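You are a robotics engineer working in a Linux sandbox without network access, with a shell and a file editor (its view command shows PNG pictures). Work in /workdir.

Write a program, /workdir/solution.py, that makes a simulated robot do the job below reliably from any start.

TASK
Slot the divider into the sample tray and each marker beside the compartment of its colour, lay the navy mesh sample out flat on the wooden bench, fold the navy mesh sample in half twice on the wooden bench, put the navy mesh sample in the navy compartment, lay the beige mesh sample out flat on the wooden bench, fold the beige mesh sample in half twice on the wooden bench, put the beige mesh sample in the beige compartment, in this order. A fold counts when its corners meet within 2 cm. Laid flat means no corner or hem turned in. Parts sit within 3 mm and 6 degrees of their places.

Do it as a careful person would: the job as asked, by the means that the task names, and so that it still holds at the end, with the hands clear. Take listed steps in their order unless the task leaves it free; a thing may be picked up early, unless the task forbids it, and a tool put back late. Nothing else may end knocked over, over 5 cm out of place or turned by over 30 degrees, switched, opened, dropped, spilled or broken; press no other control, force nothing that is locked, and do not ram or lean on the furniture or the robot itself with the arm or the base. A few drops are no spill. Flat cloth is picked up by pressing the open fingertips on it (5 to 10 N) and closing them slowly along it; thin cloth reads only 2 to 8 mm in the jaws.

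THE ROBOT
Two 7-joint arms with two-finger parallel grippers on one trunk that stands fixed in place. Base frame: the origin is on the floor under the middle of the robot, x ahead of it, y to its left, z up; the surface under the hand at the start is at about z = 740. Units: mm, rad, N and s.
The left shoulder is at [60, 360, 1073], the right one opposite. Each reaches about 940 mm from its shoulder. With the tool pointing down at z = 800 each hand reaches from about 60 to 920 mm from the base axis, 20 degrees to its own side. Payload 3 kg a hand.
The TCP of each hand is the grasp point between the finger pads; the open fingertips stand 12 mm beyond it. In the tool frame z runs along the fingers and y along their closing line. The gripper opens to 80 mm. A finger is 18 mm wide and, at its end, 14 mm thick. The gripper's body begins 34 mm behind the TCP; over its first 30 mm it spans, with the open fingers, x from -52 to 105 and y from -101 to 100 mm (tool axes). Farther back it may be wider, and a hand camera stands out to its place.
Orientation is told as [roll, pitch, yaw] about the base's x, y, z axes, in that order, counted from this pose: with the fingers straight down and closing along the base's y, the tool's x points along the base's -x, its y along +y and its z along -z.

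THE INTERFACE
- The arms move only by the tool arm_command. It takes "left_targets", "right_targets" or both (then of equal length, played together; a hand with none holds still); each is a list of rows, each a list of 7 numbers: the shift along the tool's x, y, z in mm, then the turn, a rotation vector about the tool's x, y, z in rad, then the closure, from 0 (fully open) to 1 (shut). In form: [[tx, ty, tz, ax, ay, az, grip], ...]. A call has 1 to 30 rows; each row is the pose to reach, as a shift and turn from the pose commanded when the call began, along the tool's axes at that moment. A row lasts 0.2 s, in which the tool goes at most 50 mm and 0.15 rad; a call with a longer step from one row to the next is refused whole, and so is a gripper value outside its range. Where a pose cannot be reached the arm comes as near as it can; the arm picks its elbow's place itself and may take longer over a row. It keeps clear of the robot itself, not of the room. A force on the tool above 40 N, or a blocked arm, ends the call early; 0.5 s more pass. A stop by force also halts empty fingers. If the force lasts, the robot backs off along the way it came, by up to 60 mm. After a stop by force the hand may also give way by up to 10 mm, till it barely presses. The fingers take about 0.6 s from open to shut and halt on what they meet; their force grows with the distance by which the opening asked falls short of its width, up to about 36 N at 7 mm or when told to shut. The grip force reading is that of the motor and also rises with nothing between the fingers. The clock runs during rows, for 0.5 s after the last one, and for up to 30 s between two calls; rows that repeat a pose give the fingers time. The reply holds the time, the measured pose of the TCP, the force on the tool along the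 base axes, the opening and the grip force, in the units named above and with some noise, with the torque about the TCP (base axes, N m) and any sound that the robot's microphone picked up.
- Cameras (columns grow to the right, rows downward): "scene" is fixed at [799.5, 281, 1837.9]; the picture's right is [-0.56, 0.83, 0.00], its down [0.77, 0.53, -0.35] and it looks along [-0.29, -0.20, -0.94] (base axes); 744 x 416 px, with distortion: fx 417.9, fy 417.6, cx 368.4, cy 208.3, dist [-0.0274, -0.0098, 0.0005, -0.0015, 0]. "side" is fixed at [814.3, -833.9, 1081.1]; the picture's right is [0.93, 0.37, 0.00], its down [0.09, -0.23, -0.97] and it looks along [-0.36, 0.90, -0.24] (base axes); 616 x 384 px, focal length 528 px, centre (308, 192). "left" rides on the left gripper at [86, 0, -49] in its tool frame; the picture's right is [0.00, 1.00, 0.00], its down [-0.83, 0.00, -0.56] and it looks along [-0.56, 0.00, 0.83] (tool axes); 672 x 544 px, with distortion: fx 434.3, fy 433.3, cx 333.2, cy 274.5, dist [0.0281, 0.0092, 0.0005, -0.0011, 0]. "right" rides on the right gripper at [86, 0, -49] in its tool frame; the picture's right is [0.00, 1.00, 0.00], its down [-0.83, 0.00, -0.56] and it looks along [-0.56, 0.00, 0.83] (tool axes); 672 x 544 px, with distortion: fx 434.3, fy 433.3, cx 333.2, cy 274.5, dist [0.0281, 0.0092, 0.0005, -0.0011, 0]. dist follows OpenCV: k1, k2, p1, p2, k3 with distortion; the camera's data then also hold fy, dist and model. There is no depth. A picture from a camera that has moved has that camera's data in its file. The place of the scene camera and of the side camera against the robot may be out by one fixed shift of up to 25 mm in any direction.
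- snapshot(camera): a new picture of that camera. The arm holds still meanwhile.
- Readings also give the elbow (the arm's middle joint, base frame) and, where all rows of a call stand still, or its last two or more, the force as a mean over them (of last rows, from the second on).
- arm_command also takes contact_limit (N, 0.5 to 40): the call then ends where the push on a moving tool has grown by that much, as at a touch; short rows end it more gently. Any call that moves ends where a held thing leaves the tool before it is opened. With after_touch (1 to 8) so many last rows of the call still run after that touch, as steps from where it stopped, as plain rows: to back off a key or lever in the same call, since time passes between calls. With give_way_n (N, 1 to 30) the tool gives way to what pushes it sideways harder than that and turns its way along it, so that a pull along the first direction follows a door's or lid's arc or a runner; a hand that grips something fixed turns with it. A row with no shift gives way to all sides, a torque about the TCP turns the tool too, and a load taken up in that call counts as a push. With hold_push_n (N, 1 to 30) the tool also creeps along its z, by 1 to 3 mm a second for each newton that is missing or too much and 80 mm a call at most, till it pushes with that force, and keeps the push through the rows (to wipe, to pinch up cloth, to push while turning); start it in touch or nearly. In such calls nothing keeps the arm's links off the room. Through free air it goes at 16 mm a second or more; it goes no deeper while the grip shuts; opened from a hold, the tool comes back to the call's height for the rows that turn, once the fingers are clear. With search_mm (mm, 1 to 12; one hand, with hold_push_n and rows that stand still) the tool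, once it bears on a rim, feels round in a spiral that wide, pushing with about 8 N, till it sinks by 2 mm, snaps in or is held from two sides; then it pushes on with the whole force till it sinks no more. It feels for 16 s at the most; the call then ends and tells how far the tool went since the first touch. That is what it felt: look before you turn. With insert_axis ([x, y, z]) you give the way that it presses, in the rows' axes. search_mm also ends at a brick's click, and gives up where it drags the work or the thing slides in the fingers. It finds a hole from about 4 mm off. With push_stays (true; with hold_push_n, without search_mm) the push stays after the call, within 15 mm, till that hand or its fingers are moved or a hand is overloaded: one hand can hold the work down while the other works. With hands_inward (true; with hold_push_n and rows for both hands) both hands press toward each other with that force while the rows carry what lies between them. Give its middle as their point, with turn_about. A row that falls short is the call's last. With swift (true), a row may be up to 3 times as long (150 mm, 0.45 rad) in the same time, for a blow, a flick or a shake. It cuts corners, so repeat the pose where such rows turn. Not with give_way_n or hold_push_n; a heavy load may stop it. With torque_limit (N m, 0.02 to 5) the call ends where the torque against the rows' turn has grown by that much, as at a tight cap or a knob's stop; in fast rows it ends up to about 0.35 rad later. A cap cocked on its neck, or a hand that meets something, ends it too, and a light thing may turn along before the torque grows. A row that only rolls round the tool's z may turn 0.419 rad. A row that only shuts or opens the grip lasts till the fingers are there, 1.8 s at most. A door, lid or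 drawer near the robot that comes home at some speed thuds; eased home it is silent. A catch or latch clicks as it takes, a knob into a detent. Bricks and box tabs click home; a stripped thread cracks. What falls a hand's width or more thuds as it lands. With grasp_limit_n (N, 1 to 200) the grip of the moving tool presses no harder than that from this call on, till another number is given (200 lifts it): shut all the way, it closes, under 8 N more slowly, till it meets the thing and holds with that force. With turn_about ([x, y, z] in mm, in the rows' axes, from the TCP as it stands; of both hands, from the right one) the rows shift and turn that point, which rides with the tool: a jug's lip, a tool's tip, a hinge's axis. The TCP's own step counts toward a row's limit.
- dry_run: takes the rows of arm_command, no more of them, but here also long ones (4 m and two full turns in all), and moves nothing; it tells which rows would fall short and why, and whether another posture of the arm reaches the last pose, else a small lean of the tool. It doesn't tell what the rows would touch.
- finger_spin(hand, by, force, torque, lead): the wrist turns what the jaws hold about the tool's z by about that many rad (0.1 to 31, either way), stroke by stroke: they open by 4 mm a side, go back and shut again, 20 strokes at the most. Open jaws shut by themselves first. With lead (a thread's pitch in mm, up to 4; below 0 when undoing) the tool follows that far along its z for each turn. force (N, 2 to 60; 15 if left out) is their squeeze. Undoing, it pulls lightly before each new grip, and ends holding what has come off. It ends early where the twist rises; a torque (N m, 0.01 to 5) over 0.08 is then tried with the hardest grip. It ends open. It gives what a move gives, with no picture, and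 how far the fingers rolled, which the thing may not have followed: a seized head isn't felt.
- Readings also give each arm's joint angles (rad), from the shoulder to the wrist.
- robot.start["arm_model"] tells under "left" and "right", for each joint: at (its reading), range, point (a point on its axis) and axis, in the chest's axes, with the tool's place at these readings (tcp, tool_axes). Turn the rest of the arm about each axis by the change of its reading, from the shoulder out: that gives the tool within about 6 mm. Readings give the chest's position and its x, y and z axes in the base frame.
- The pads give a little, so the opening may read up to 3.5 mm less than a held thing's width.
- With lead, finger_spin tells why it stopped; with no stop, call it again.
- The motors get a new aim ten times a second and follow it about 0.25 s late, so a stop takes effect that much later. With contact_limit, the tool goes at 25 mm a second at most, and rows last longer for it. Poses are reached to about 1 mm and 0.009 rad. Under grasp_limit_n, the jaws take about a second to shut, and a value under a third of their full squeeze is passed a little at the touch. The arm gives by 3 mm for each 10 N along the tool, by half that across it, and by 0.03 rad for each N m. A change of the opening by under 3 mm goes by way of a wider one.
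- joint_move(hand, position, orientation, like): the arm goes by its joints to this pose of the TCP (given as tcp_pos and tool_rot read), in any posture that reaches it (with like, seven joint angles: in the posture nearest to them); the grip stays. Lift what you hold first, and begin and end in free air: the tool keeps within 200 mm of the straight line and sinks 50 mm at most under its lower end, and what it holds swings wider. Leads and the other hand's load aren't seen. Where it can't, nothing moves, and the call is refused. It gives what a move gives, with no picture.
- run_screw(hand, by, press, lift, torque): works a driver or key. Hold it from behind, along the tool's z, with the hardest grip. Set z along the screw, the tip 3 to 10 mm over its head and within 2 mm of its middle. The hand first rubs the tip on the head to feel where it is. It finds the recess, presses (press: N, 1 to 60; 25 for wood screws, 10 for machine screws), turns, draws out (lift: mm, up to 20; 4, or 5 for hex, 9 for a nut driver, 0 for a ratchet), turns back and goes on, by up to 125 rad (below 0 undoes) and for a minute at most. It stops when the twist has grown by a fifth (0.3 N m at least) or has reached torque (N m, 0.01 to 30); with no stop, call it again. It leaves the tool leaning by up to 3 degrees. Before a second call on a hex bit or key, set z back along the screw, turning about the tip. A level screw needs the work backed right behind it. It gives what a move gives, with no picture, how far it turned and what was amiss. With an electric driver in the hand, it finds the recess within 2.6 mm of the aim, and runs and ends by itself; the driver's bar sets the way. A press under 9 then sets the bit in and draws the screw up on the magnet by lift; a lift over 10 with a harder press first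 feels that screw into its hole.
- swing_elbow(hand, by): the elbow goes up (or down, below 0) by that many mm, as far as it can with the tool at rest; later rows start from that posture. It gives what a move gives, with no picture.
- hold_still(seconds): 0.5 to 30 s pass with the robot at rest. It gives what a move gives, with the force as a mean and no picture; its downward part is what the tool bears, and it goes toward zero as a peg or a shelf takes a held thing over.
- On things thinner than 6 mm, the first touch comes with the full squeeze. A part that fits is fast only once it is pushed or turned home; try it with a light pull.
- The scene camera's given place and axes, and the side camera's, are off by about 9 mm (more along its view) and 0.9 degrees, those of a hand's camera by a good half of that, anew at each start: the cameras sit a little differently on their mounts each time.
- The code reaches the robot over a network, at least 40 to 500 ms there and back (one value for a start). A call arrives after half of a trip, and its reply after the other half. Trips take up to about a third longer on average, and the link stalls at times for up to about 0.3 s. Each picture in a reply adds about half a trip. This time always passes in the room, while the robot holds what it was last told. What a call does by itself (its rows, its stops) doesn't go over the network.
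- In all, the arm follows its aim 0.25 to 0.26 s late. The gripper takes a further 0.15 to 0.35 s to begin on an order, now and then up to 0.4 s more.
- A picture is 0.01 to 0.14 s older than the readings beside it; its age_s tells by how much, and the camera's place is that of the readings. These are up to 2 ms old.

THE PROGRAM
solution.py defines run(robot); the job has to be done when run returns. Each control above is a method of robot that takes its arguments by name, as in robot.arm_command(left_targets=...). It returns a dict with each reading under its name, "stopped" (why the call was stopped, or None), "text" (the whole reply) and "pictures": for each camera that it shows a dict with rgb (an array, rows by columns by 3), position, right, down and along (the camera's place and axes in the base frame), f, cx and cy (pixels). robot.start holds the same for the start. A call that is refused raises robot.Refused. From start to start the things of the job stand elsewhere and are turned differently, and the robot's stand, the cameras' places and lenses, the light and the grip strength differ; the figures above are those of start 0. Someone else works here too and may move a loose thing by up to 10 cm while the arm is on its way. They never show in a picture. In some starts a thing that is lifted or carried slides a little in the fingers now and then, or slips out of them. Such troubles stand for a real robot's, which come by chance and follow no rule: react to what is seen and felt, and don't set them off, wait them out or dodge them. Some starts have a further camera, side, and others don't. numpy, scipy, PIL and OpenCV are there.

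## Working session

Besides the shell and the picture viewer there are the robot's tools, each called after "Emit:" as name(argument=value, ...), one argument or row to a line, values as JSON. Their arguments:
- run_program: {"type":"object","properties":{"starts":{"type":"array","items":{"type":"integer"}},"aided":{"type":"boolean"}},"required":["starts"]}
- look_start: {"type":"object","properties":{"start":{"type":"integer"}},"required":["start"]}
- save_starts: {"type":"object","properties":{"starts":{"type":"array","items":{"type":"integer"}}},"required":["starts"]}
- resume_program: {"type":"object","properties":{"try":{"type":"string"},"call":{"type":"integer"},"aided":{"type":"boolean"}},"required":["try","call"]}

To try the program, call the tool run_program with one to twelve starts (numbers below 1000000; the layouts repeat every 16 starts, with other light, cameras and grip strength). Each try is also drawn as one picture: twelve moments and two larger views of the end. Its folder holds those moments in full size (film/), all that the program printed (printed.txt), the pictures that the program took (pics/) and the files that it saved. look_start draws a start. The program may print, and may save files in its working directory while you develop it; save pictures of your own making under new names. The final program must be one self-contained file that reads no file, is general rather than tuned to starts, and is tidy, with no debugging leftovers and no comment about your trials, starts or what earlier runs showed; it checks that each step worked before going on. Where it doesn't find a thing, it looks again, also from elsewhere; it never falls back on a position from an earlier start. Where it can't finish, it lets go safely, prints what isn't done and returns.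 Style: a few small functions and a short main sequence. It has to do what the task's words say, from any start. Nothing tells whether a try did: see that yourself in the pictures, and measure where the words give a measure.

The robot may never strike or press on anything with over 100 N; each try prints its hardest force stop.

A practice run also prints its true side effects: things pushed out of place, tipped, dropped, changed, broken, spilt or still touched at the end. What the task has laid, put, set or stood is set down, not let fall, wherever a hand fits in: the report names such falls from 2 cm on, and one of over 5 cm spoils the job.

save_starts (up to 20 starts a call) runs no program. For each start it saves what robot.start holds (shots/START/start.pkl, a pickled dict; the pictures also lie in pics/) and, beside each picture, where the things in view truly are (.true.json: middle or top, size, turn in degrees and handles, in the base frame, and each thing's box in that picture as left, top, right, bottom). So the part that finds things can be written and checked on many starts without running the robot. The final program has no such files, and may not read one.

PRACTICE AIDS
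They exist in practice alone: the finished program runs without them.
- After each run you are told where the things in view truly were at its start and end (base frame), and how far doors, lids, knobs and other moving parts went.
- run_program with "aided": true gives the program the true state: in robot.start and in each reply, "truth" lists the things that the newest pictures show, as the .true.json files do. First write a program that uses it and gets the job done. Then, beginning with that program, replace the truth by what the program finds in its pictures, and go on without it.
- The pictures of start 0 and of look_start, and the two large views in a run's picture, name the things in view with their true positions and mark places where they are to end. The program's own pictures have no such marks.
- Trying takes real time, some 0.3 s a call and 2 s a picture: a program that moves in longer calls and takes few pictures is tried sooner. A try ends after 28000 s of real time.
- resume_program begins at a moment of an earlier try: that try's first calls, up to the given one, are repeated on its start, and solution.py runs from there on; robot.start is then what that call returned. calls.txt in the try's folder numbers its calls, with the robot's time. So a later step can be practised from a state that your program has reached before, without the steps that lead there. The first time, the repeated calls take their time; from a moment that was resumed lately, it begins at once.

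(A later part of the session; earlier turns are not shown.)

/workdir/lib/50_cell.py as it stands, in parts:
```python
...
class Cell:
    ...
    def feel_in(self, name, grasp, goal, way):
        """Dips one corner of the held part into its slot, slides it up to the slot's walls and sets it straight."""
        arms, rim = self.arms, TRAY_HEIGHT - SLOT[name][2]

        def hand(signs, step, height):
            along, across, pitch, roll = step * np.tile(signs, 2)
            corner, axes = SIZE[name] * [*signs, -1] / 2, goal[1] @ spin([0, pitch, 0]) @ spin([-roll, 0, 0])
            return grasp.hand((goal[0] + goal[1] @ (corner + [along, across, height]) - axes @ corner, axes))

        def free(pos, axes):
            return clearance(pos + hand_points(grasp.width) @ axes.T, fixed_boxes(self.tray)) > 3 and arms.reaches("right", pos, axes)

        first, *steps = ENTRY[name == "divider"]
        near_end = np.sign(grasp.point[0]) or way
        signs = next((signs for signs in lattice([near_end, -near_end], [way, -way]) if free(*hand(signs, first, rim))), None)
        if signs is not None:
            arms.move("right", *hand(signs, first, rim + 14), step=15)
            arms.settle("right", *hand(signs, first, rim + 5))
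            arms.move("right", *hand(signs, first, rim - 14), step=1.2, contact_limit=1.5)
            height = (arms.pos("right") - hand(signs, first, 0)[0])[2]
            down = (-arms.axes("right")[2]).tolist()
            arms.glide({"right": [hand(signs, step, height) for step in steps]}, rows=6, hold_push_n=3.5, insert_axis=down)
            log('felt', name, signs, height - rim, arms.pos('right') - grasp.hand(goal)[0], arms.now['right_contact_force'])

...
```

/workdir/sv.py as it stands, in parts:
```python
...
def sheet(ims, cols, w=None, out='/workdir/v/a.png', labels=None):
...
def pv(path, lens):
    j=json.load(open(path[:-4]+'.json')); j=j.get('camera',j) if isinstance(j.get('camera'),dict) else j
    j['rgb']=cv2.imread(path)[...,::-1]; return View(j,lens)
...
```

Emit:
run_program(
  starts=[3,6,9,12,33,40,43,45,46,47],
)

```text
start 3: the program crashed; ended at 92 s after 57 calls; force stops 0; side effects: tray divider is still touched; picture: runs/034_start3/film.png
truly, at the start (base frame, mm): tray divider middle [763.0, -150.0, 767.0], turned -90.0 degrees; navy marker middle [633.0, -270.0, 761.0], turned 85.0 degrees; beige marker middle [690.0, -14.0, 767.0], turned -85.0 degrees; navy mesh sample middle [406.0, 206.0, 756.0]; wooden bench top [673.0, -360.0, 740.0], turned -90.0 degrees; navy compartment top [453.0, -469.0, 746.0], turned -90.0 degrees; beige mesh sample middle [732.0, 214.0, 756.0]; beige compartment top [653.0, -469.0, 746.0], turned -90.0 degrees; sample tray middle [553.0, -500.0, 755.0], turned -90.0 degrees; divider rest middle [733.0, -150.0, 749.0], turned -90.0 degrees
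truly, at the end (base frame, mm): tray divider middle [554.0, -473.0, 794.0], turned -90.0 degrees; navy marker middle [613.0, -269.0, 747.0], turned 87.0 degrees; beige marker middle [692.0, -13.0, 767.0], turned -83.0 degrees; navy mesh sample middle [406.0, 206.0, 756.0]; wooden bench top [673.0, -360.0, 740.0], turned -90.0 degrees; navy compartment top [453.0, -469.0, 746.0], turned -90.0 degrees; beige mesh sample middle [732.0, 214.0, 756.0]; beige compartment top [653.0, -469.0, 746.0], turned -90.0 degrees; sample tray middle [553.0, -500.0, 755.0], turned -90.0 degrees; divider rest middle [736.0, -150.0, 749.0], turned -90.0 degrees
Traceback (most recent call last):
  File "solution.py", line 1644, in run
    c.survey_tray(); c.slot('divider',['navy','beige']); c.slot('navy',['beige']); c.slot('beige',[]); log('rigid done', time.time()-robot.t0)
                     ~~~~~~^^^^^^^^^^^^^^^^^^^^^^^^^^^^
  File "solution.py", line 1010, in slot
    if self.pick(name, plan[0], views) and self.insert(name, *plan) and self.is_home(name):
                                           ~~~~~~~~~~~^^^^^^^^^^^^^
  File "solution.py", line 907, in insert
    self.feel_in(name, grasp, goal, way)
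    ~~~~~~~~~~~~^^^^^^^^^^^^^^^^^^^^^^^^
  File "solution.py", line 883, in feel_in
    signs = next((signs for signs in lattice([near_end, -near_end], [way, -way]) if free(*hand(signs, first, rim))), None)
  File "solution.py", line 883, in <genexpr>
    signs = next((signs for signs in lattice([near_end, -near_end], [way, -way]) if free(*hand(signs, first, rim))), None)
                                                                                          ~~~~^^^^^^^^^^^^^^^^^^^
  File "solution.py", line 874, in hand
    along, across, pitch, roll = step * np.tile(signs, 2)
    ^^^^^^^^^^^^^^^^^^^^^^^^^^
ValueError: not enough values to unpack (expected 4, got 2)

start 6: the program crashed; ended at 60 s after 37 calls; force stops 0; side effects: tray divider is still touched; picture: runs/034_start6/film.png
truly, at the start (base frame, mm): tray divider middle [763.0, -200.0, 767.0], turned -90.0 degrees; navy marker middle [624.0, -290.0, 761.0], turned 51.0 degrees; beige marker middle [718.0, -128.0, 770.0], turned 152.0 degrees; navy mesh sample middle [406.0, 157.0, 756.0]; wooden bench top [673.0, -410.0, 740.0], turned -90.0 degrees; navy compartment top [453.0, -519.0, 746.0], turned -90.0 degrees; beige mesh sample middle [755.0, 159.0, 756.0]; beige compartment top [653.0, -519.0, 746.0], turned -90.0 degrees; sample tray middle [553.0, -550.0, 755.0], turned -90.0 degrees; divider rest middle [733.0, -200.0, 749.0], turned -90.0 degrees
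truly, at the end (base frame, mm): tray divider middle [551.0, -518.0, 809.0], turned -90.0 degrees; navy marker middle [624.0, -290.0, 761.0], turned 51.0 degrees; beige marker middle [718.0, -128.0, 770.0], turned 152.0 degrees; navy mesh sample middle [406.0, 157.0, 756.0]; wooden bench top [673.0, -410.0, 740.0], turned -90.0 degrees; navy compartment top [453.0, -519.0, 746.0], turned -90.0 degrees; beige mesh sample middle [755.0, 159.0, 756.0]; beige compartment top [653.0, -519.0, 746.0], turned -90.0 degrees; sample tray middle [553.0, -550.0, 755.0], turned -90.0 degrees; divider rest middle [733.0, -200.0, 749.0], turned -90.0 degrees
Traceback (most recent call last):
  File "solution.py", line 1644, in run
    c.survey_tray(); c.slot('divider',['navy','beige']); c.slot('navy',['beige']); c.slot('beige',[]); log('rigid done', time.time()-robot.t0)
                     ~~~~~~^^^^^^^^^^^^^^^^^^^^^^^^^^^^
  File "solution.py", line 1010, in slot
    if self.pick(name, plan[0], views) and self.insert(name, *plan) and self.is_home(name):
                                           ~~~~~~~~~~~^^^^^^^^^^^^^
  File "solution.py", line 907, in insert
    self.feel_in(name, grasp, goal, way)
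    ~~~~~~~~~~~~^^^^^^^^^^^^^^^^^^^^^^^^
  File "solution.py", line 883, in feel_in
    signs = next((signs for signs in lattice([near_end, -near_end], [way, -way]) if free(*hand(signs, first, rim))), None)
  File "solution.py", line 883, in <genexpr>
    signs = next((signs for signs in lattice([near_end, -near_end], [way, -way]) if free(*hand(signs, first, rim))), None)
                                                                                          ~~~~^^^^^^^^^^^^^^^^^^^
  File "solution.py", line 874, in hand
    along, across, pitch, roll = step * np.tile(signs, 2)
    ^^^^^^^^^^^^^^^^^^^^^^^^^^
ValueError: not enough values to unpack (expected 4, got 2)

start 9: the program crashed; ended at 63 s after 37 calls; force stops 0; side effects: tray divider is still touched; picture: runs/034_start9/film.png
truly, at the start (base frame, mm): tray divider middle [820.0, -66.0, 767.0], turned -92.0 degrees; navy marker middle [777.0, -88.0, 770.0], turned -153.0 degrees; beige marker middle [731.0, -18.0, 768.0], turned -178.0 degrees; navy mesh sample middle [456.0, 307.0, 756.0]; wooden bench top [723.0, -260.0, 740.0], turned -90.0 degrees; navy compartment top [503.0, -369.0, 746.0], turned -90.0 degrees; beige mesh sample middle [757.0, 314.0, 756.0]; beige compartment top [703.0, -369.0, 746.0], turned -90.0 degrees; sample tray middle [603.0, -400.0, 755.0], turned -90.0 degrees; divider rest middle [790.0, -65.0, 749.0], turned -92.0 degrees
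truly, at the end (base frame, mm): tray divider middle [603.0, -369.0, 809.0], turned -90.0 degrees; navy marker middle [777.0, -88.0, 770.0], turned -153.0 degrees; beige marker middle [731.0, -18.0, 768.0], turned -178.0 degrees; navy mesh sample middle [456.0, 307.0, 756.0]; wooden bench top [723.0, -260.0, 740.0], turned -90.0 degrees; navy compartment top [503.0, -369.0, 746.0], turned -90.0 degrees; beige mesh sample middle [757.0, 314.0, 756.0]; beige compartment top [703.0, -369.0, 746.0], turned -90.0 degrees; sample tray middle [603.0, -400.0, 755.0], turned -90.0 degrees; divider rest middle [790.0, -65.0, 749.0], turned -92.0 degrees
Traceback (most recent call last):
  File "solution.py", line 1644, in run
    c.survey_tray(); c.slot('divider',['navy','beige']); c.slot('navy',['beige']); c.slot('beige',[]); log('rigid done', time.time()-robot.t0)
                     ~~~~~~^^^^^^^^^^^^^^^^^^^^^^^^^^^^
  File "solution.py", line 1010, in slot
    if self.pick(name, plan[0], views) and self.insert(name, *plan) and self.is_home(name):
                                           ~~~~~~~~~~~^^^^^^^^^^^^^
  File "solution.py", line 907, in insert
    self.feel_in(name, grasp, goal, way)
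    ~~~~~~~~~~~~^^^^^^^^^^^^^^^^^^^^^^^^
  File "solution.py", line 883, in feel_in
    signs = next((signs for signs in lattice([near_end, -near_end], [way, -way]) if free(*hand(signs, first, rim))), None)
  File "solution.py", line 883, in <genexpr>
    signs = next((signs for signs in lattice([near_end, -near_end], [way, -way]) if free(*hand(signs, first, rim))), None)
                                                                                          ~~~~^^^^^^^^^^^^^^^^^^^
  File "solution.py", line 874, in hand
    along, across, pitch, roll = step * np.tile(signs, 2)
    ^^^^^^^^^^^^^^^^^^^^^^^^^^
ValueError: not enough values to unpack (expected 4, got 2)

start 12: the program crashed; ended at 64 s after 37 calls; force stops 0; side effects: tray divider is still touched; picture: runs/034_start12/film.png
truly, at the start (base frame, mm): tray divider middle [865.0, -23.0, 767.0], turned -94.0 degrees; navy marker middle [814.0, -89.0, 770.0], turned 162.0 degrees; beige marker middle [769.0, 72.0, 765.0], turned 142.0 degrees; navy mesh sample middle [506.0, 357.0, 756.0]; wooden bench top [773.0, -210.0, 740.0], turned -90.0 degrees; navy compartment top [553.0, -319.0, 746.0], turned -90.0 degrees; beige mesh sample middle [851.0, 387.0, 756.0]; beige compartment top [753.0, -319.0, 746.0], turned -90.0 degrees; sample tray middle [653.0, -350.0, 755.0], turned -90.0 degrees; divider rest middle [835.0, -21.0, 749.0], turned -94.0 degrees
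truly, at the end (base frame, mm): tray divider middle [652.0, -317.0, 810.0], turned -90.0 degrees; navy marker middle [823.0, -87.0, 770.0], turned 157.0 degrees; beige marker middle [774.0, 73.0, 761.0], turned 144.0 degrees; navy mesh sample middle [506.0, 357.0, 756.0]; wooden bench top [773.0, -210.0, 740.0], turned -90.0 degrees; navy compartment top [553.0, -319.0, 746.0], turned -90.0 degrees; beige mesh sample middle [851.0, 387.0, 756.0]; beige compartment top [753.0, -319.0, 746.0], turned -90.0 degrees; sample tray middle [653.0, -350.0, 755.0], turned -90.0 degrees; divider rest middle [846.0, -20.0, 749.0], turned -98.0 degrees
Traceback (most recent call last):
  File "solution.py", line 1644, in run
    c.survey_tray(); c.slot('divider',['navy','beige']); c.slot('navy',['beige']); c.slot('beige',[]); log('rigid done', time.time()-robot.t0)
                     ~~~~~~^^^^^^^^^^^^^^^^^^^^^^^^^^^^
  File "solution.py", line 1010, in slot
    if self.pick(name, plan[0], views) and self.insert(name, *plan) and self.is_home(name):
                                           ~~~~~~~~~~~^^^^^^^^^^^^^
  File "solution.py", line 907, in insert
    self.feel_in(name, grasp, goal, way)
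    ~~~~~~~~~~~~^^^^^^^^^^^^^^^^^^^^^^^^
  File "solution.py", line 883, in feel_in
    signs = next((signs for signs in lattice([near_end, -near_end], [way, -way]) if free(*hand(signs, first, rim))), None)
  File "solution.py", line 883, in <genexpr>
    signs = next((signs for signs in lattice([near_end, -near_end], [way, -way]) if free(*hand(signs, first, rim))), None)
                                                                                          ~~~~^^^^^^^^^^^^^^^^^^^
  File "solution.py", line 874, in hand
    along, across, pitch, roll = step * np.tile(signs, 2)
    ^^^^^^^^^^^^^^^^^^^^^^^^^^
ValueError: not enough values to unpack (expected 4, got 2)

start 33: the program crashed; ended at 59 s after 37 calls; force stops 0; side effects: tray divider is still touched; picture: runs/034_start33/film.png
truly, at the start (base frame, mm): tray divider middle [813.0, -100.0, 767.0], turned -90.0 degrees; navy marker middle [663.0, -133.0, 761.0], turned 16.0 degrees; beige marker middle [677.0, 32.0, 761.0], turned -131.0 degrees; navy mesh sample middle [456.0, 257.0, 756.0]; wooden bench top [723.0, -310.0, 740.0], turned -90.0 degrees; navy compartment top [503.0, -419.0, 746.0], turned -90.0 degrees; beige mesh sample middle [781.0, 281.0, 756.0]; beige compartment top [703.0, -419.0, 746.0], turned -90.0 degrees; divider rest middle [783.0, -100.0, 749.0], turned -90.0 degrees; sample tray middle [603.0, -450.0, 755.0], turned -90.0 degrees
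truly, at the end (base frame, mm): tray divider middle [600.0, -419.0, 811.0], turned -90.0 degrees; navy marker middle [663.0, -133.0, 761.0], turned 16.0 degrees; beige marker middle [677.0, 32.0, 761.0], turned -131.0 degrees; navy mesh sample middle [456.0, 257.0, 756.0]; wooden bench top [723.0, -310.0, 740.0], turned -90.0 degrees; navy compartment top [503.0, -419.0, 746.0], turned -90.0 degrees; beige mesh sample middle [781.0, 281.0, 756.0]; beige compartment top [703.0, -419.0, 746.0], turned -90.0 degrees; sample tray middle [603.0, -450.0, 755.0], turned -90.0 degrees; divider rest middle [783.0, -100.0, 749.0], turned -90.0 degrees
Traceback (most recent call last):
  File "solution.py", line 1644, in run
    c.survey_tray(); c.slot('divider',['navy','beige']); c.slot('navy',['beige']); c.slot('beige',[]); log('rigid done', time.time()-robot.t0)
                     ~~~~~~^^^^^^^^^^^^^^^^^^^^^^^^^^^^
  File "solution.py", line 1010, in slot
    if self.pick(name, plan[0], views) and self.insert(name, *plan) and self.is_home(name):
                                           ~~~~~~~~~~~^^^^^^^^^^^^^
  File "solution.py", line 907, in insert
    self.feel_in(name, grasp, goal, way)
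    ~~~~~~~~~~~~^^^^^^^^^^^^^^^^^^^^^^^^
  File "solution.py", line 883, in feel_in
    signs = next((signs for signs in lattice([near_end, -near_end], [way, -way]) if free(*hand(signs, first, rim))), None)
  File "solution.py", line 883, in <genexpr>
    signs = next((signs for signs in lattice([near_end, -near_end], [way, -way]) if free(*hand(signs, first, rim))), None)
                                                                                          ~~~~^^^^^^^^^^^^^^^^^^^
  File "solution.py", line 874, in hand
    along, across, pitch, roll = step * np.tile(signs, 2)
    ^^^^^^^^^^^^^^^^^^^^^^^^^^
ValueError: not enough values to unpack (expected 4, got 2)

start 40: the program crashed; ended at 57 s after 37 calls; force stops 0; side effects: tray divider is still touched; picture: runs/034_start40/film.png
truly, at the start (base frame, mm): tray divider middle [812.0, -66.0, 767.0], turned -91.0 degrees; navy marker middle [698.0, -178.0, 761.0], turned 83.0 degrees; beige marker middle [640.0, -13.0, 761.0], turned 62.0 degrees; navy mesh sample middle [456.0, 307.0, 756.0]; wooden bench top [723.0, -260.0, 740.0], turned -90.0 degrees; navy compartment top [503.0, -369.0, 746.0], turned -90.0 degrees; beige mesh sample middle [776.0, 334.0, 757.0]; beige compartment top [703.0, -369.0, 746.0], turned -90.0 degrees; divider rest middle [782.0, -65.0, 749.0], turned -91.0 degrees; sample tray middle [603.0, -400.0, 755.0], turned -90.0 degrees
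truly, at the end (base frame, mm): tray divider middle [603.0, -371.0, 808.0], turned -90.0 degrees; navy marker middle [698.0, -178.0, 761.0], turned 83.0 degrees; beige marker middle [640.0, -13.0, 761.0], turned 62.0 degrees; navy mesh sample middle [456.0, 307.0, 756.0]; wooden bench top [723.0, -260.0, 740.0], turned -90.0 degrees; navy compartment top [503.0, -369.0, 746.0], turned -90.0 degrees; beige mesh sample middle [776.0, 334.0, 757.0]; beige compartment top [703.0, -369.0, 746.0], turned -90.0 degrees; sample tray middle [603.0, -400.0, 755.0], turned -90.0 degrees; divider rest middle [782.0, -65.0, 749.0], turned -91.0 degrees
Traceback (most recent call last):
  File "solution.py", line 1644, in run
    c.survey_tray(); c.slot('divider',['navy','beige']); c.slot('navy',['beige']); c.slot('beige',[]); log('rigid done', time.time()-robot.t0)
                     ~~~~~~^^^^^^^^^^^^^^^^^^^^^^^^^^^^
  File "solution.py", line 1010, in slot
    if self.pick(name, plan[0], views) and self.insert(name, *plan) and self.is_home(name):
                                           ~~~~~~~~~~~^^^^^^^^^^^^^
  File "solution.py", line 907, in insert
    self.feel_in(name, grasp, goal, way)
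    ~~~~~~~~~~~~^^^^^^^^^^^^^^^^^^^^^^^^
  File "solution.py", line 883, in feel_in
    signs = next((signs for signs in lattice([near_end, -near_end], [way, -way]) if free(*hand(signs, first, rim))), None)
  File "solution.py", line 883, in <genexpr>
    signs = next((signs for signs in lattice([near_end, -near_end], [way, -way]) if free(*hand(signs, first, rim))), None)
                                                                                          ~~~~^^^^^^^^^^^^^^^^^^^
  File "solution.py", line 874, in hand
    along, across, pitch, roll = step * np.tile(signs, 2)
    ^^^^^^^^^^^^^^^^^^^^^^^^^^
ValueError: not enough values to unpack (expected 4, got 2)

start 43: the program ran to its end; ended at 21 s after 13 calls; force stops 0; side effects: none; picture: runs/034_start43/film.png
truly, at the start (base frame, mm): tray divider middle [813.0, -50.0, 767.0], turned -90.0 degrees; navy marker middle [714.0, -122.0, 766.0], turned 176.0 degrees; beige marker middle [673.0, -19.0, 761.0], turned -153.0 degrees; navy mesh sample middle [456.0, 306.0, 756.0]; wooden bench top [723.0, -260.0, 740.0], turned -90.0 degrees; navy compartment top [503.0, -369.0, 746.0], turned -90.0 degrees; beige mesh sample middle [777.0, 329.0, 756.0]; beige compartment top [703.0, -369.0, 746.0], turned -90.0 degrees; sample tray middle [603.0, -400.0, 755.0], turned -90.0 degrees; divider rest middle [783.0, -50.0, 749.0], turned -90.0 degrees
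truly, at the end (base frame, mm): tray divider middle [813.0, -50.0, 767.0], turned -90.0 degrees; navy marker middle [714.0, -122.0, 766.0], turned 176.0 degrees; beige marker middle [673.0, -19.0, 761.0], turned -153.0 degrees; navy mesh sample middle [456.0, 306.0, 756.0]; wooden bench top [723.0, -260.0, 740.0], turned -90.0 degrees; navy compartment top [503.0, -369.0, 746.0], turned -90.0 degrees; beige mesh sample middle [777.0, 329.0, 756.0]; beige compartment top [703.0, -369.0, 746.0], turned -90.0 degrees

start 45: the program crashed; ended at 64 s after 37 calls; force stops 0; side effects: tray divider is still touched; picture: runs/034_start45/film.png
truly, at the start (base frame, mm): tray divider middle [820.0, -67.0, 767.0], turned -91.0 degrees; navy marker middle [730.0, -165.0, 768.0], turned 20.0 degrees; beige marker middle [656.0, 20.0, 761.0], turned 140.0 degrees; navy mesh sample middle [456.0, 306.0, 756.0]; wooden bench top [723.0, -260.0, 740.0], turned -90.0 degrees; navy compartment top [503.0, -369.0, 746.0], turned -90.0 degrees; beige mesh sample middle [774.0, 330.0, 756.0]; beige compartment top [703.0, -369.0, 746.0], turned -90.0 degrees; sample tray middle [603.0, -400.0, 755.0], turned -90.0 degrees; divider rest middle [790.0, -66.0, 749.0], turned -91.0 degrees
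truly, at the end (base frame, mm): tray divider middle [604.0, -370.0, 809.0], turned -90.0 degrees; navy marker middle [731.0, -165.0, 768.0], turned 20.0 degrees; beige marker middle [656.0, 20.0, 761.0], turned 140.0 degrees; navy mesh sample middle [456.0, 306.0, 756.0]; wooden bench top [723.0, -260.0, 740.0], turned -90.0 degrees; navy compartment top [503.0, -369.0, 746.0], turned -90.0 degrees; beige mesh sample middle [774.0, 330.0, 756.0]; beige compartment top [703.0, -369.0, 746.0], turned -90.0 degrees; sample tray middle [603.0, -400.0, 755.0], turned -90.0 degrees; divider rest middle [790.0, -66.0, 749.0], turned -91.0 degrees
Traceback (most recent call last):
  File "solution.py", line 1644, in run
    c.survey_tray(); c.slot('divider',['navy','beige']); c.slot('navy',['beige']); c.slot('beige',[]); log('rigid done', time.time()-robot.t0)
                     ~~~~~~^^^^^^^^^^^^^^^^^^^^^^^^^^^^
  File "solution.py", line 1010, in slot
    if self.pick(name, plan[0], views) and self.insert(name, *plan) and self.is_home(name):
                                           ~~~~~~~~~~~^^^^^^^^^^^^^
  File "solution.py", line 907, in insert
    self.feel_in(name, grasp, goal, way)
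    ~~~~~~~~~~~~^^^^^^^^^^^^^^^^^^^^^^^^
  File "solution.py", line 883, in feel_in
    signs = next((signs for signs in lattice([near_end, -near_end], [way, -way]) if free(*hand(signs, first, rim))), None)
  File "solution.py", line 883, in <genexpr>
    signs = next((signs for signs in lattice([near_end, -near_end], [way, -way]) if free(*hand(signs, first, rim))), None)
                                                                                          ~~~~^^^^^^^^^^^^^^^^^^^
  File "solution.py", line 874, in hand
    along, across, pitch, roll = step * np.tile(signs, 2)
    ^^^^^^^^^^^^^^^^^^^^^^^^^^
ValueError: not enough values to unpack (expected 4, got 2)

start 46: the program crashed; ended at 420 s after 214 calls; force stops 0; side effects: none; picture: runs/034_start46/film.png
truly, at the start (base frame, mm): tray divider middle [813.0, -50.0, 767.0], turned -90.0 degrees; navy marker middle [682.0, -184.0, 761.0], turned 118.0 degrees; beige marker middle [674.0, -34.0, 761.0], turned -106.0 degrees; navy mesh sample middle [456.0, 306.0, 756.0]; wooden bench top [723.0, -260.0, 740.0], turned -90.0 degrees; navy compartment top [503.0, -369.0, 746.0], turned -90.0 degrees; beige mesh sample middle [767.0, 289.0, 756.0]; beige compartment top [703.0, -369.0, 746.0], turned -90.0 degrees; sample tray middle [603.0, -400.0, 755.0], turned -90.0 degrees; divider rest middle [783.0, -50.0, 749.0], turned -90.0 degrees
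truly, at the end (base frame, mm): tray divider middle [742.0, -152.0, 779.0], turned -90.0 degrees; navy marker middle [682.0, -184.0, 761.0], turned 118.0 degrees; beige marker middle [674.0, -34.0, 761.0], turned -106.0 degrees; navy mesh sample middle [456.0, 306.0, 756.0]; wooden bench top [723.0, -260.0, 740.0], turned -90.0 degrees; navy compartment top [498.0, -370.0, 746.0], turned -90.0 degrees; beige mesh sample middle [767.0, 289.0, 756.0]; beige compartment top [698.0, -369.0, 746.0], turned -90.0 degrees; sample tray middle [598.0, -401.0, 755.0], turned -90.0 degrees
dev time limit

start 47: the program crashed; ended at 64 s after 37 calls; force stops 0; side effects: tray divider is still touched; picture: runs/034_start47/film.png
truly, at the start (base frame, mm): tray divider middle [821.0, -83.0, 767.0], turned -101.0 degrees; navy marker middle [765.0, -91.0, 770.0], turned 102.0 degrees; beige marker middle [747.0, 95.0, 761.0], turned -148.0 degrees; navy mesh sample middle [456.0, 307.0, 756.0]; wooden bench top [723.0, -260.0, 740.0], turned -90.0 degrees; navy compartment top [503.0, -369.0, 746.0], turned -90.0 degrees; beige mesh sample middle [791.0, 328.0, 756.0]; beige compartment top [703.0, -369.0, 746.0], turned -90.0 degrees; sample tray middle [603.0, -400.0, 755.0], turned -90.0 degrees; divider rest middle [792.0, -77.0, 749.0], turned -101.0 degrees
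truly, at the end (base frame, mm): tray divider middle [603.0, -368.0, 808.0], turned -90.0 degrees; navy marker middle [766.0, -92.0, 770.0], turned 103.0 degrees; beige marker middle [747.0, 95.0, 761.0], turned -148.0 degrees; navy mesh sample middle [456.0, 307.0, 756.0]; wooden bench top [723.0, -260.0, 740.0], turned -90.0 degrees; navy compartment top [503.0, -369.0, 746.0], turned -90.0 degrees; beige mesh sample middle [791.0, 328.0, 756.0]; beige compartment top [703.0, -369.0, 746.0], turned -90.0 degrees; sample tray middle [603.0, -400.0, 755.0], turned -90.0 degrees; divider rest middle [793.0, -78.0, 749.0], turned -101.0 degrees
Traceback (most recent call last):
  File "solution.py", line 1644, in run
    c.survey_tray(); c.slot('divider',['navy','beige']); c.slot('navy',['beige']); c.slot('beige',[]); log('rigid done', time.time()-robot.t0)
                     ~~~~~~^^^^^^^^^^^^^^^^^^^^^^^^^^^^
  File "solution.py", line 1010, in slot
    if self.pick(name, plan[0], views) and self.insert(name, *plan) and self.is_home(name):
                                           ~~~~~~~~~~~^^^^^^^^^^^^^
  File "solution.py", line 907, in insert
    self.feel_in(name, grasp, goal, way)
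    ~~~~~~~~~~~~^^^^^^^^^^^^^^^^^^^^^^^^
  File "solution.py", line 883, in feel_in
    signs = next((signs for signs in lattice([near_end, -near_end], [way, -way]) if free(*hand(signs, first, rim))), None)
  File "solution.py", line 883, in <genexpr>
    signs = next((signs for signs in lattice([near_end, -near_end], [way, -way]) if free(*hand(signs, first, rim))), None)
                                                                                          ~~~~^^^^^^^^^^^^^^^^^^^
  File "solution.py", line 874, in hand
    along, across, pitch, roll = step * np.tile(signs, 2)
    ^^^^^^^^^^^^^^^^^^^^^^^^^^
ValueError: not enough values to unpack (expected 4, got 2)
```

```bash
cd /workdir; sed -i 's/ENTRY\[name == "divider"\]/ENTRY[int(name == "divider")]/' lib/50_cell.py; cut -c1-150 runs/034_start43/log.txt; grep -v "^  #" runs/034_start46/log.txt | cut -c1-120 | head -40; grep -n "stopped" runs/034_start46/log.txt | cut -c1-60,170-260 | head -8
```

```text
  #1 joint 4s t=3  l [400.8, 689.4, 1120.3] f[1.1, 0.0, 0.1] w80.2
  #2 joint 2s t=5  r [431.0, -330.0, 1253.0] f[-0.1, 0.5, -0.5] w80.1
  #3 hold_ 2s t=6 
  #4 snap right
tray_in 0
  #5 joint 4s t=10  r [431.5, 49.9, 1253.5] f[-0.5, -0.3, 0.4] w80.1
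  #6 hold_ 1s t=11 
  #7 snap right
tray_in 0
  #8 joint 5s t=15  r [391.9, -700.1, 1253.3] f[-0.1, 0.0, 1.5] w80.1
  #9 hold_ 1s t=17 
  #10 snap right
tray_in 0
  #11 joint 3s t=19  r [431.1, -329.3, 1253.7] f[-0.2, 0.7, 0.1] w80.1
  #12 hold_ 1s t=20 
  #13 snap right
tray_in 0
TROUBLE the tray was not found
tray_in 0.88
tray [601.63, -399.54, 740.0] 0.122 [0.88, 0.83, 0.87, 0.87]
divider [0.98, 0.77, 0.0, 0.0]
found divider [812.81, -49.51, 765.51] [-0.0, -0.0, 1.0]
navy [0.84, 0.84, 0.65, 0.0]
found navy [681.01, -184.16, 760.81] [0.0, -0.0, 1.0]
beige [0.82, 0.81, 0.48, 0.46]
found beige [672.41, -34.29, 760.53] [-0.0, -0.0, 1.0]
plan divider [-60.0, 0.0, 9.0] [0.0, 0.0, -1.0] 0.0
last look 0.709 [-0.68, -0.44, -2.41]
divider [0.87, 0.69, 0.57, 0.54]
found divider [803.18, -367.01, 751.24] [0.0, -0.0, 1.0]
navy [1.01, 0.99, 0.39, 0.0]
found navy [680.97, -183.5, 761.16] [0.0, -0.0, 1.0]
beige [0.7, 0.42, 0.4, 0.38]
found beige [672.15, -33.87, 760.09] [-0.0, 0.0, 1.0]
plan divider [45.0, 0.0, 9.0] [0.0, 0.0, -1.0] 0.0
last look 0.549 [0.43, -0.61, -1.29]
CAUGHT [0.4, -0.5, -0.6]
divider [0.81, 0.74, 0.54, 0.43]
found divider [802.65, -369.56, 751.31] [0.0, -0.0, 1.0]
navy [1.04, 0.58, 0.0, 0.0]
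found navy [680.51, -183.32, 760.93] [-0.0, -0.0, 1.0]
beige [0.67, 0.47, 0.4, 0.4]
found beige [569.28, -269.33, 771.08] [-0.09, 0.52, 0.85]
plan divider [45.0, 0.0, 9.0] [0.0, 0.0, -1.0] 0.0
last look 0.628 [-0.02, -2.4, 2.11]
CAUGHT [-0.3, 0.0, -5.5]
divider [0.8, 0.69, 0.39, 0.0]
found divider [802.49, -369.09, 750.76] [-0.0, 0.0, 1.0]
navy [1.02, 0.87, 0.6, 0.0]
found navy [680.41, -183.43, 760.32] [0.0, 0.0, 1.0]
beige [0.66, 0.44, 0.43, 0.41]
found beige [568.37, -266.35, 770.14] [-0.14, 0.56, 0.82]
plan divider [45.0, 0.0, 9.0] [0.0, 0.0, -1.0] 0.0
last look 0.566 [0.27, 2.79, 0.2]
CAUGHT [-1.7, 1.2, 0.3]
divider [0.67, 0.53, 0.4, 0.0]
found divider [635.24, -249.03, 751.41] [0.0, -0.0, 1.0]
navy [1.02, 0.78, 0.58, 0.0]
43:  #33 arm_c 5s t=61 stopped in row 11 (right hand): the h] w0.0
69:  #51 arm_c 3s t=96 stopped in row 2 (right hand): the foas the tool go r [803.8, -322.8, 758.9] f[0.4, -0.5, -0.6] w7.7
99:  #72 arm_c 6s t=138 stopped in row 4 (right hand): the f as the tool go r [801.4, -324.9, 761.0] f[-0.3, 0.0, -5.5] w8.0
129:  #93 arm_c 4s t=179 stopped in row 3 (right hand): the g as the tool go r [802.3, -324.2, 759.9] f[-1.7, 1.2, 0.3] w8.0
```

```bash
cd /workdir; python3 - <<'E'
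exec(open('kv.py').read())
f=sorted(glob.glob('runs/034_start46/pics/*_right.png')); print(f[:16])
ims=[cv2.imread(p)[...,::-1] for p in (sorted(glob.glob('runs/034_start43/pics/*_right.png'))[1], f[9], f[10], f[12])]
sheet(ims,2,560)
v=pv(sorted(glob.glob('runs/034_start43/pics/*_right.png'))[1],np.zeros(6)); print(np.percentile(v.blue,[1,30,50,70,90,99,99.9]))
E
sed -n 38,72p runs/034_start46/log.txt | cut -c1-260 | grep -v snap | grep -v hold_
```

```text
['runs/034_start46/pics/000_right.png', 'runs/034_start46/pics/005_right.png', 'runs/034_start46/pics/008_right.png', 'runs/034_start46/pics/012_right.png', 'runs/034_start46/pics/016_right.png', 'runs/034_start46/pics/020_right.png', 'runs/034_start46/pics/023_right.png', 'runs/034_start46/pics/027_right.png', 'runs/034_start46/pics/033_right.png', 'runs/034_start46/pics/047_right.png', 'runs/034_start46/pics/050_right.png', 'runs/034_start46/pics/054_right.png', 'runs/034_start46/pics/059_right.png', 'runs/034_start46/pics/073_right.png', 'runs/034_start46/pics/077_right.png', 'runs/034_start46/pics/081_right.png']
[-0.47383652 -0.0085411   0.08155766  0.13594542  0.13924661  0.23245699
  0.53211313]
  #28 arm_c 3s t=52  r [812.0, -108.8, 776.2] f[-0.2, 0.6, -0.9] w24.5
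  #29 arm_c 2s t=54  r [812.1, -108.8, 776.3] f[0.1, -0.3, -0.5] w7.6
  #30 arm_c 4s t=55  r [812.0, -108.6, 791.3] f[0.5, 0.9, -1.0] w7.6
  #32 arm_c 3s t=58  r [813.2, -109.7, 837.0] f[-0.3, -0.1, -0.4] w7.6
  #33 arm_c 5s t=61 stopped in row 11 (right hand): the held thing left the tool; the commanded pose is now the measured one r [686.0, -306.2, 837.8] f[0.5, -1.1, 0.5] w0.0
  #34 arm_c 3s t=63  r [685.1, -304.7, 919.0] f[-0.2, -0.5, -0.9] w0.0
  #35 joint 4s t=65  r [579.6, -279.0, 1095.0] f[-0.7, 0.8, -0.5] w0.0
  #38 joint 3s t=70  r [650.6, -334.1, 1028.0] f[-0.5, -0.5, 0.1] w0.0
  #41 joint 5s t=75  r [566.3, -195.4, 1056.8] f[0.7, -0.7, 0.9] w0.0
divider [0.87, 0.69, 0.57, 0.54]
found divider [803.18, -367.01, 751.24] [0.0, -0.0, 1.0]
navy [1.01, 0.99, 0.39, 0.0]
found navy [680.97, -183.5, 761.16] [0.0, -0.0, 1.0]
beige [0.7, 0.42, 0.4, 0.38]
found beige [672.15, -33.87, 760.09] [-0.0, 0.0, 1.0]
plan divider [45.0, 0.0, 9.0] [0.0, 0.0, -1.0] 0.0
  #44 arm_c 9s t=84  r [566.0, -195.7, 1056.8] f[-0.2, 0.3, -0.1] w80.0
  #45 joint 4s t=87  r [803.5, -322.4, 920.0] f[-0.1, 1.4, -0.5] w80.0
  #46 arm_c 2s t=88  r [801.5, -321.1, 826.4] f[-0.3, 0.2, -0.1] w80.0
last look 0.549 [0.43, -0.61, -1.29]
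  #48 arm_c 3s t=90  r [803.0, -322.1, 790.7] f[-0.8, -0.2, 0.0] w24.0
  #49 arm_c 4s t=93  r [804.0, -322.7, 759.2] f[0.5, -0.2, 0.2] w24.0
  #50 arm_c 3s t=94  r [804.1, -322.8, 759.4] f[-0.6, -0.2, 0.2] w7.7
  #51 arm_c 3s t=96 stopped in row 2 (right hand): the force on the tool changed by as much as was asked; the commanded pose now lies on the row's line, as far along as the tool go r [803.8, -322.8, 758.9] f[0.4, -0.5, -0.6] w7.7
CAUGHT [0.4, -0.5, -0.6]
  #52 arm_c 4s t=97  r [803.8, -322.7, 758.9] f[0.9, -0.3, -2.4] w7.7
  #53 arm_c 6s t=100  r [804.7, -323.0, 759.6] f[0.1, -1.0, 0.0] w24.2
```

View /workdir/v/a.png

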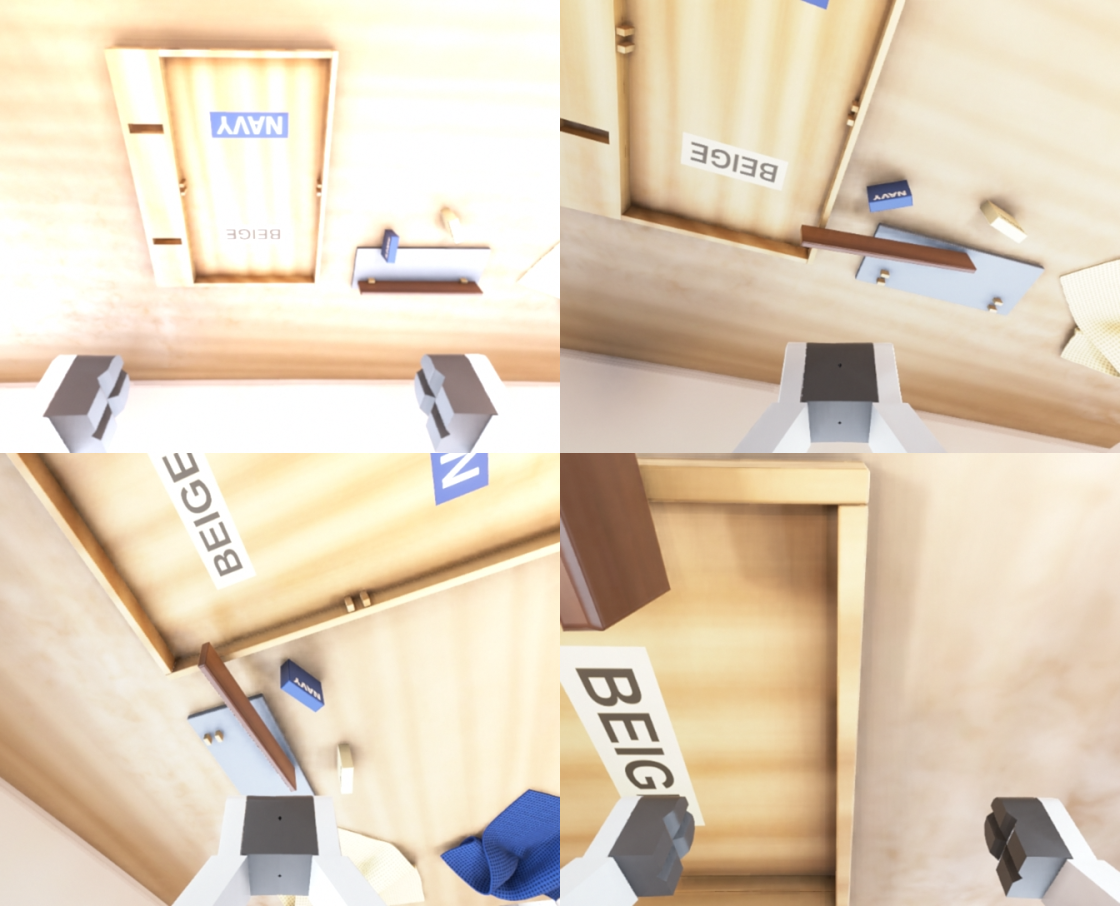

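Emit:
save_starts(
  starts=[43,100,101,102,103,104,105,106,107,108,109,110,111,112,113,114,115,116,117,118],
)

```text
shots/43: start.pkl, pics/000_scene.true.json, pics/000_right.true.json, pics/000_left.true.json, pics/000_side.true.json
shots/100: start.pkl, pics/000_scene.true.json, pics/000_right.true.json, pics/000_left.true.json, pics/000_side.true.json
shots/101: start.pkl, pics/000_scene.true.json, pics/000_right.true.json, pics/000_left.true.json, pics/000_side.true.json
shots/102: start.pkl, pics/000_scene.true.json, pics/000_right.true.json, pics/000_left.true.json, pics/000_side.true.json
shots/103: start.pkl, pics/000_scene.true.json, pics/000_right.true.json, pics/000_left.true.json, pics/000_side.true.json
shots/104: start.pkl, pics/000_scene.true.json, pics/000_right.true.json, pics/000_left.true.json, pics/000_side.true.json
shots/105: start.pkl, pics/000_scene.true.json, pics/000_right.true.json, pics/000_left.true.json, pics/000_side.true.json
shots/106: start.pkl, pics/000_scene.true.json, pics/000_right.true.json, pics/000_left.true.json, pics/000_side.true.json
shots/107: start.pkl, pics/000_scene.true.json, pics/000_right.true.json, pics/000_left.true.json, pics/000_side.true.json
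shots/108: start.pkl, pics/000_scene.true.json, pics/000_right.true.json, pics/000_left.true.json, pics/000_side.true.json
shots/109: start.pkl, pics/000_scene.true.json, pics/000_right.true.json, pics/000_left.true.json, pics/000_side.true.json
shots/110: start.pkl, pics/000_scene.true.json, pics/000_right.true.json, pics/000_left.true.json, pics/000_side.true.json
shots/111: start.pkl, pics/000_scene.true.json, pics/000_right.true.json, pics/000_left.true.json, pics/000_side.true.json
shots/112: start.pkl, pics/000_scene.true.json, pics/000_right.true.json, pics/000_left.true.json, pics/000_side.true.json
shots/113: start.pkl, pics/000_scene.true.json, pics/000_right.true.json, pics/000_left.true.json, pics/000_side.true.json
shots/114: start.pkl, pics/000_scene.true.json, pics/000_right.true.json, pics/000_left.true.json, pics/000_side.true.json
shots/115: start.pkl, pics/000_scene.true.json, pics/000_right.true.json, pics/000_left.true.json, pics/000_side.true.json
shots/116: start.pkl, pics/000_scene.true.json, pics/000_right.true.json, pics/000_left.true.json, pics/000_side.true.json
shots/117: start.pkl, pics/000_scene.true.json, pics/000_right.true.json, pics/000_left.true.json, pics/000_side.true.json
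shots/118: start.pkl, pics/000_scene.true.json, pics/000_right.true.json, pics/000_left.true.json, pics/000_side.true.json
```

```bash
cd /workdir; grep -v "^  #" runs/034_start3/log.txt | cut -c1-120 | head -40; grep -n "stopped" runs/034_start3/log.txt | cut -c1-100 | head -8
```

```text
tray_in 0.81
tray [554.18, -500.14, 740.0] 0.05 [0.81, 0.74, 0.79, 0.77]
divider [0.9, 0.76, 0.0, 0.0]
found divider [764.54, -150.22, 767.29] [-0.0, 0.0, 1.0]
navy [1.04, 0.51, 0.0, 0.0]
found navy [634.29, -270.57, 761.48] [-0.0, 0.0, 1.0]
beige [0.86, 0.43, 0.42, 0.39]
found beige [690.88, -13.72, 767.04] [-0.29, -0.01, 0.96]
plan divider [45.0, 0.0, 9.0] [0.0, 0.0, -1.0] 0.0
last look 0.6 [-1.08, -0.31, -2.65]
divider [0.92, 0.56, 0.46, 0.0]
found divider [763.2, -141.07, 765.41] [-0.0, -0.22, 0.98]
navy [0.98, 0.96, 0.85, 0.67]
found navy [634.0, -270.48, 760.83] [0.0, 0.0, 1.0]
beige [0.81, 0.53, 0.5, 0.49]
found beige [691.97, -13.49, 766.77] [-0.3, 0.02, 0.95]
plan divider [-45.0, 0.0, 9.0] [0.0, 0.0, -1.0] 0.0
last look 0.633 [0.12, 0.9, -1.03]
tray_near 0.84 [0.44, 0.13, 0.0]
43:  #33 arm_c 2s t=51 stopped in row 3 (right hand): the held thing left the tool; the commanded po
```

```bash
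cd /workdir; python3 - <<'E'
exec(open('kv.py').read())
rows=[]
for d in glob.glob('shots/*'):
    s=int(d.split('/')[1]); r=[]
    for h in ('right','left'):
        im=cv2.imread(f'{d}/pics/000_{h}.png')[...,::-1][:400]
        r.append((np.percentile(im.reshape(-1,3),60,axis=0).astype(int).tolist(), round((im.min(2)>250).mean(),2)))
    rows.append((s,r))
rows.sort(key=lambda r:-sum(r[1][0][0]))
for s,r in rows[:9]+rows[-4:]: print(s,r)
sel=[r[0] for r in rows[:4]+rows[-2:]]
sheet([cv2.imread(f'shots/{s}/pics/000_{h}.png')[...,::-1][:430] for h in ('right','left') for s in sel],6,230,labels=sel*2)
print(len(rows))
E
sed -n 37,46p runs/034_start3/log.txt | cut -c1-200
```

```text
118 [([255, 255, 245], np.float64(0.34)), ([255, 252, 225], np.float64(0.01))]
114 [([255, 255, 244], np.float64(0.17)), ([245, 233, 215], np.float64(0.0))]
3 [([255, 247, 229], np.float64(0.03)), ([247, 244, 230], np.float64(0.09))]
1 [([255, 245, 212], np.float64(0.02)), ([254, 247, 224], np.float64(0.0))]
43 [([244, 234, 220], np.float64(0.01)), ([235, 224, 199], np.float64(0.0))]
12 [([240, 230, 212], np.float64(0.01)), ([237, 236, 225], np.float64(0.0))]
116 [([254, 235, 191], np.float64(0.01)), ([234, 217, 184], np.float64(0.0))]
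6 [([240, 224, 195], np.float64(0.0)), ([241, 217, 185], np.float64(0.0))]
108 [([238, 218, 184], np.float64(0.01)), ([226, 207, 179], np.float64(0.0))]
14 [([147, 118, 99], np.float64(0.0)), ([129, 109, 92], np.float64(0.0))]
5 [([134, 113, 94], np.float64(0.0)), ([142, 123, 101], np.float64(0.0))]
102 [([138, 111, 88], np.float64(0.0)), ([144, 121, 97], np.float64(0.0))]
105 [([118, 98, 76], np.float64(0.0)), ([111, 96, 78], np.float64(0.0))]
36
  #27 arm_c 2s t=43  r [763.3, -106.4, 806.3] f[0.3, -1.6, 0.0] w24.4
  #28 arm_c 4s t=45  r [764.8, -104.0, 774.4] f[0.4, 0.2, 0.6] w24.4
  #29 arm_c 2s t=46  r [764.7, -104.0, 774.1] f[-0.5, -1.0, -0.5] w7.3
  #30 arm_c 3s t=47  r [764.6, -104.3, 790.2] f[-0.8, -0.6, -0.8] w7.3
  #31 hold_ 3s t=49 
  #32 arm_c 3s t=50  r [764.7, -103.4, 834.7] f[-1.0, 0.7, 0.3] w0.0
  #33 arm_c 2s t=51 stopped in row 3 (right hand): the held thing left the tool; the commanded pose is now the measured one r [765.4, -102.5, 859.4] f[-0.9, 0.3, 2.7] w0.0
  #34 joint 5s t=54  r [658.6, -183.1, 1094.4] f[-0.5, 0.4, -0.2] w0.0
  #35 hold_ 2s t=55 
  #36 snap right
```

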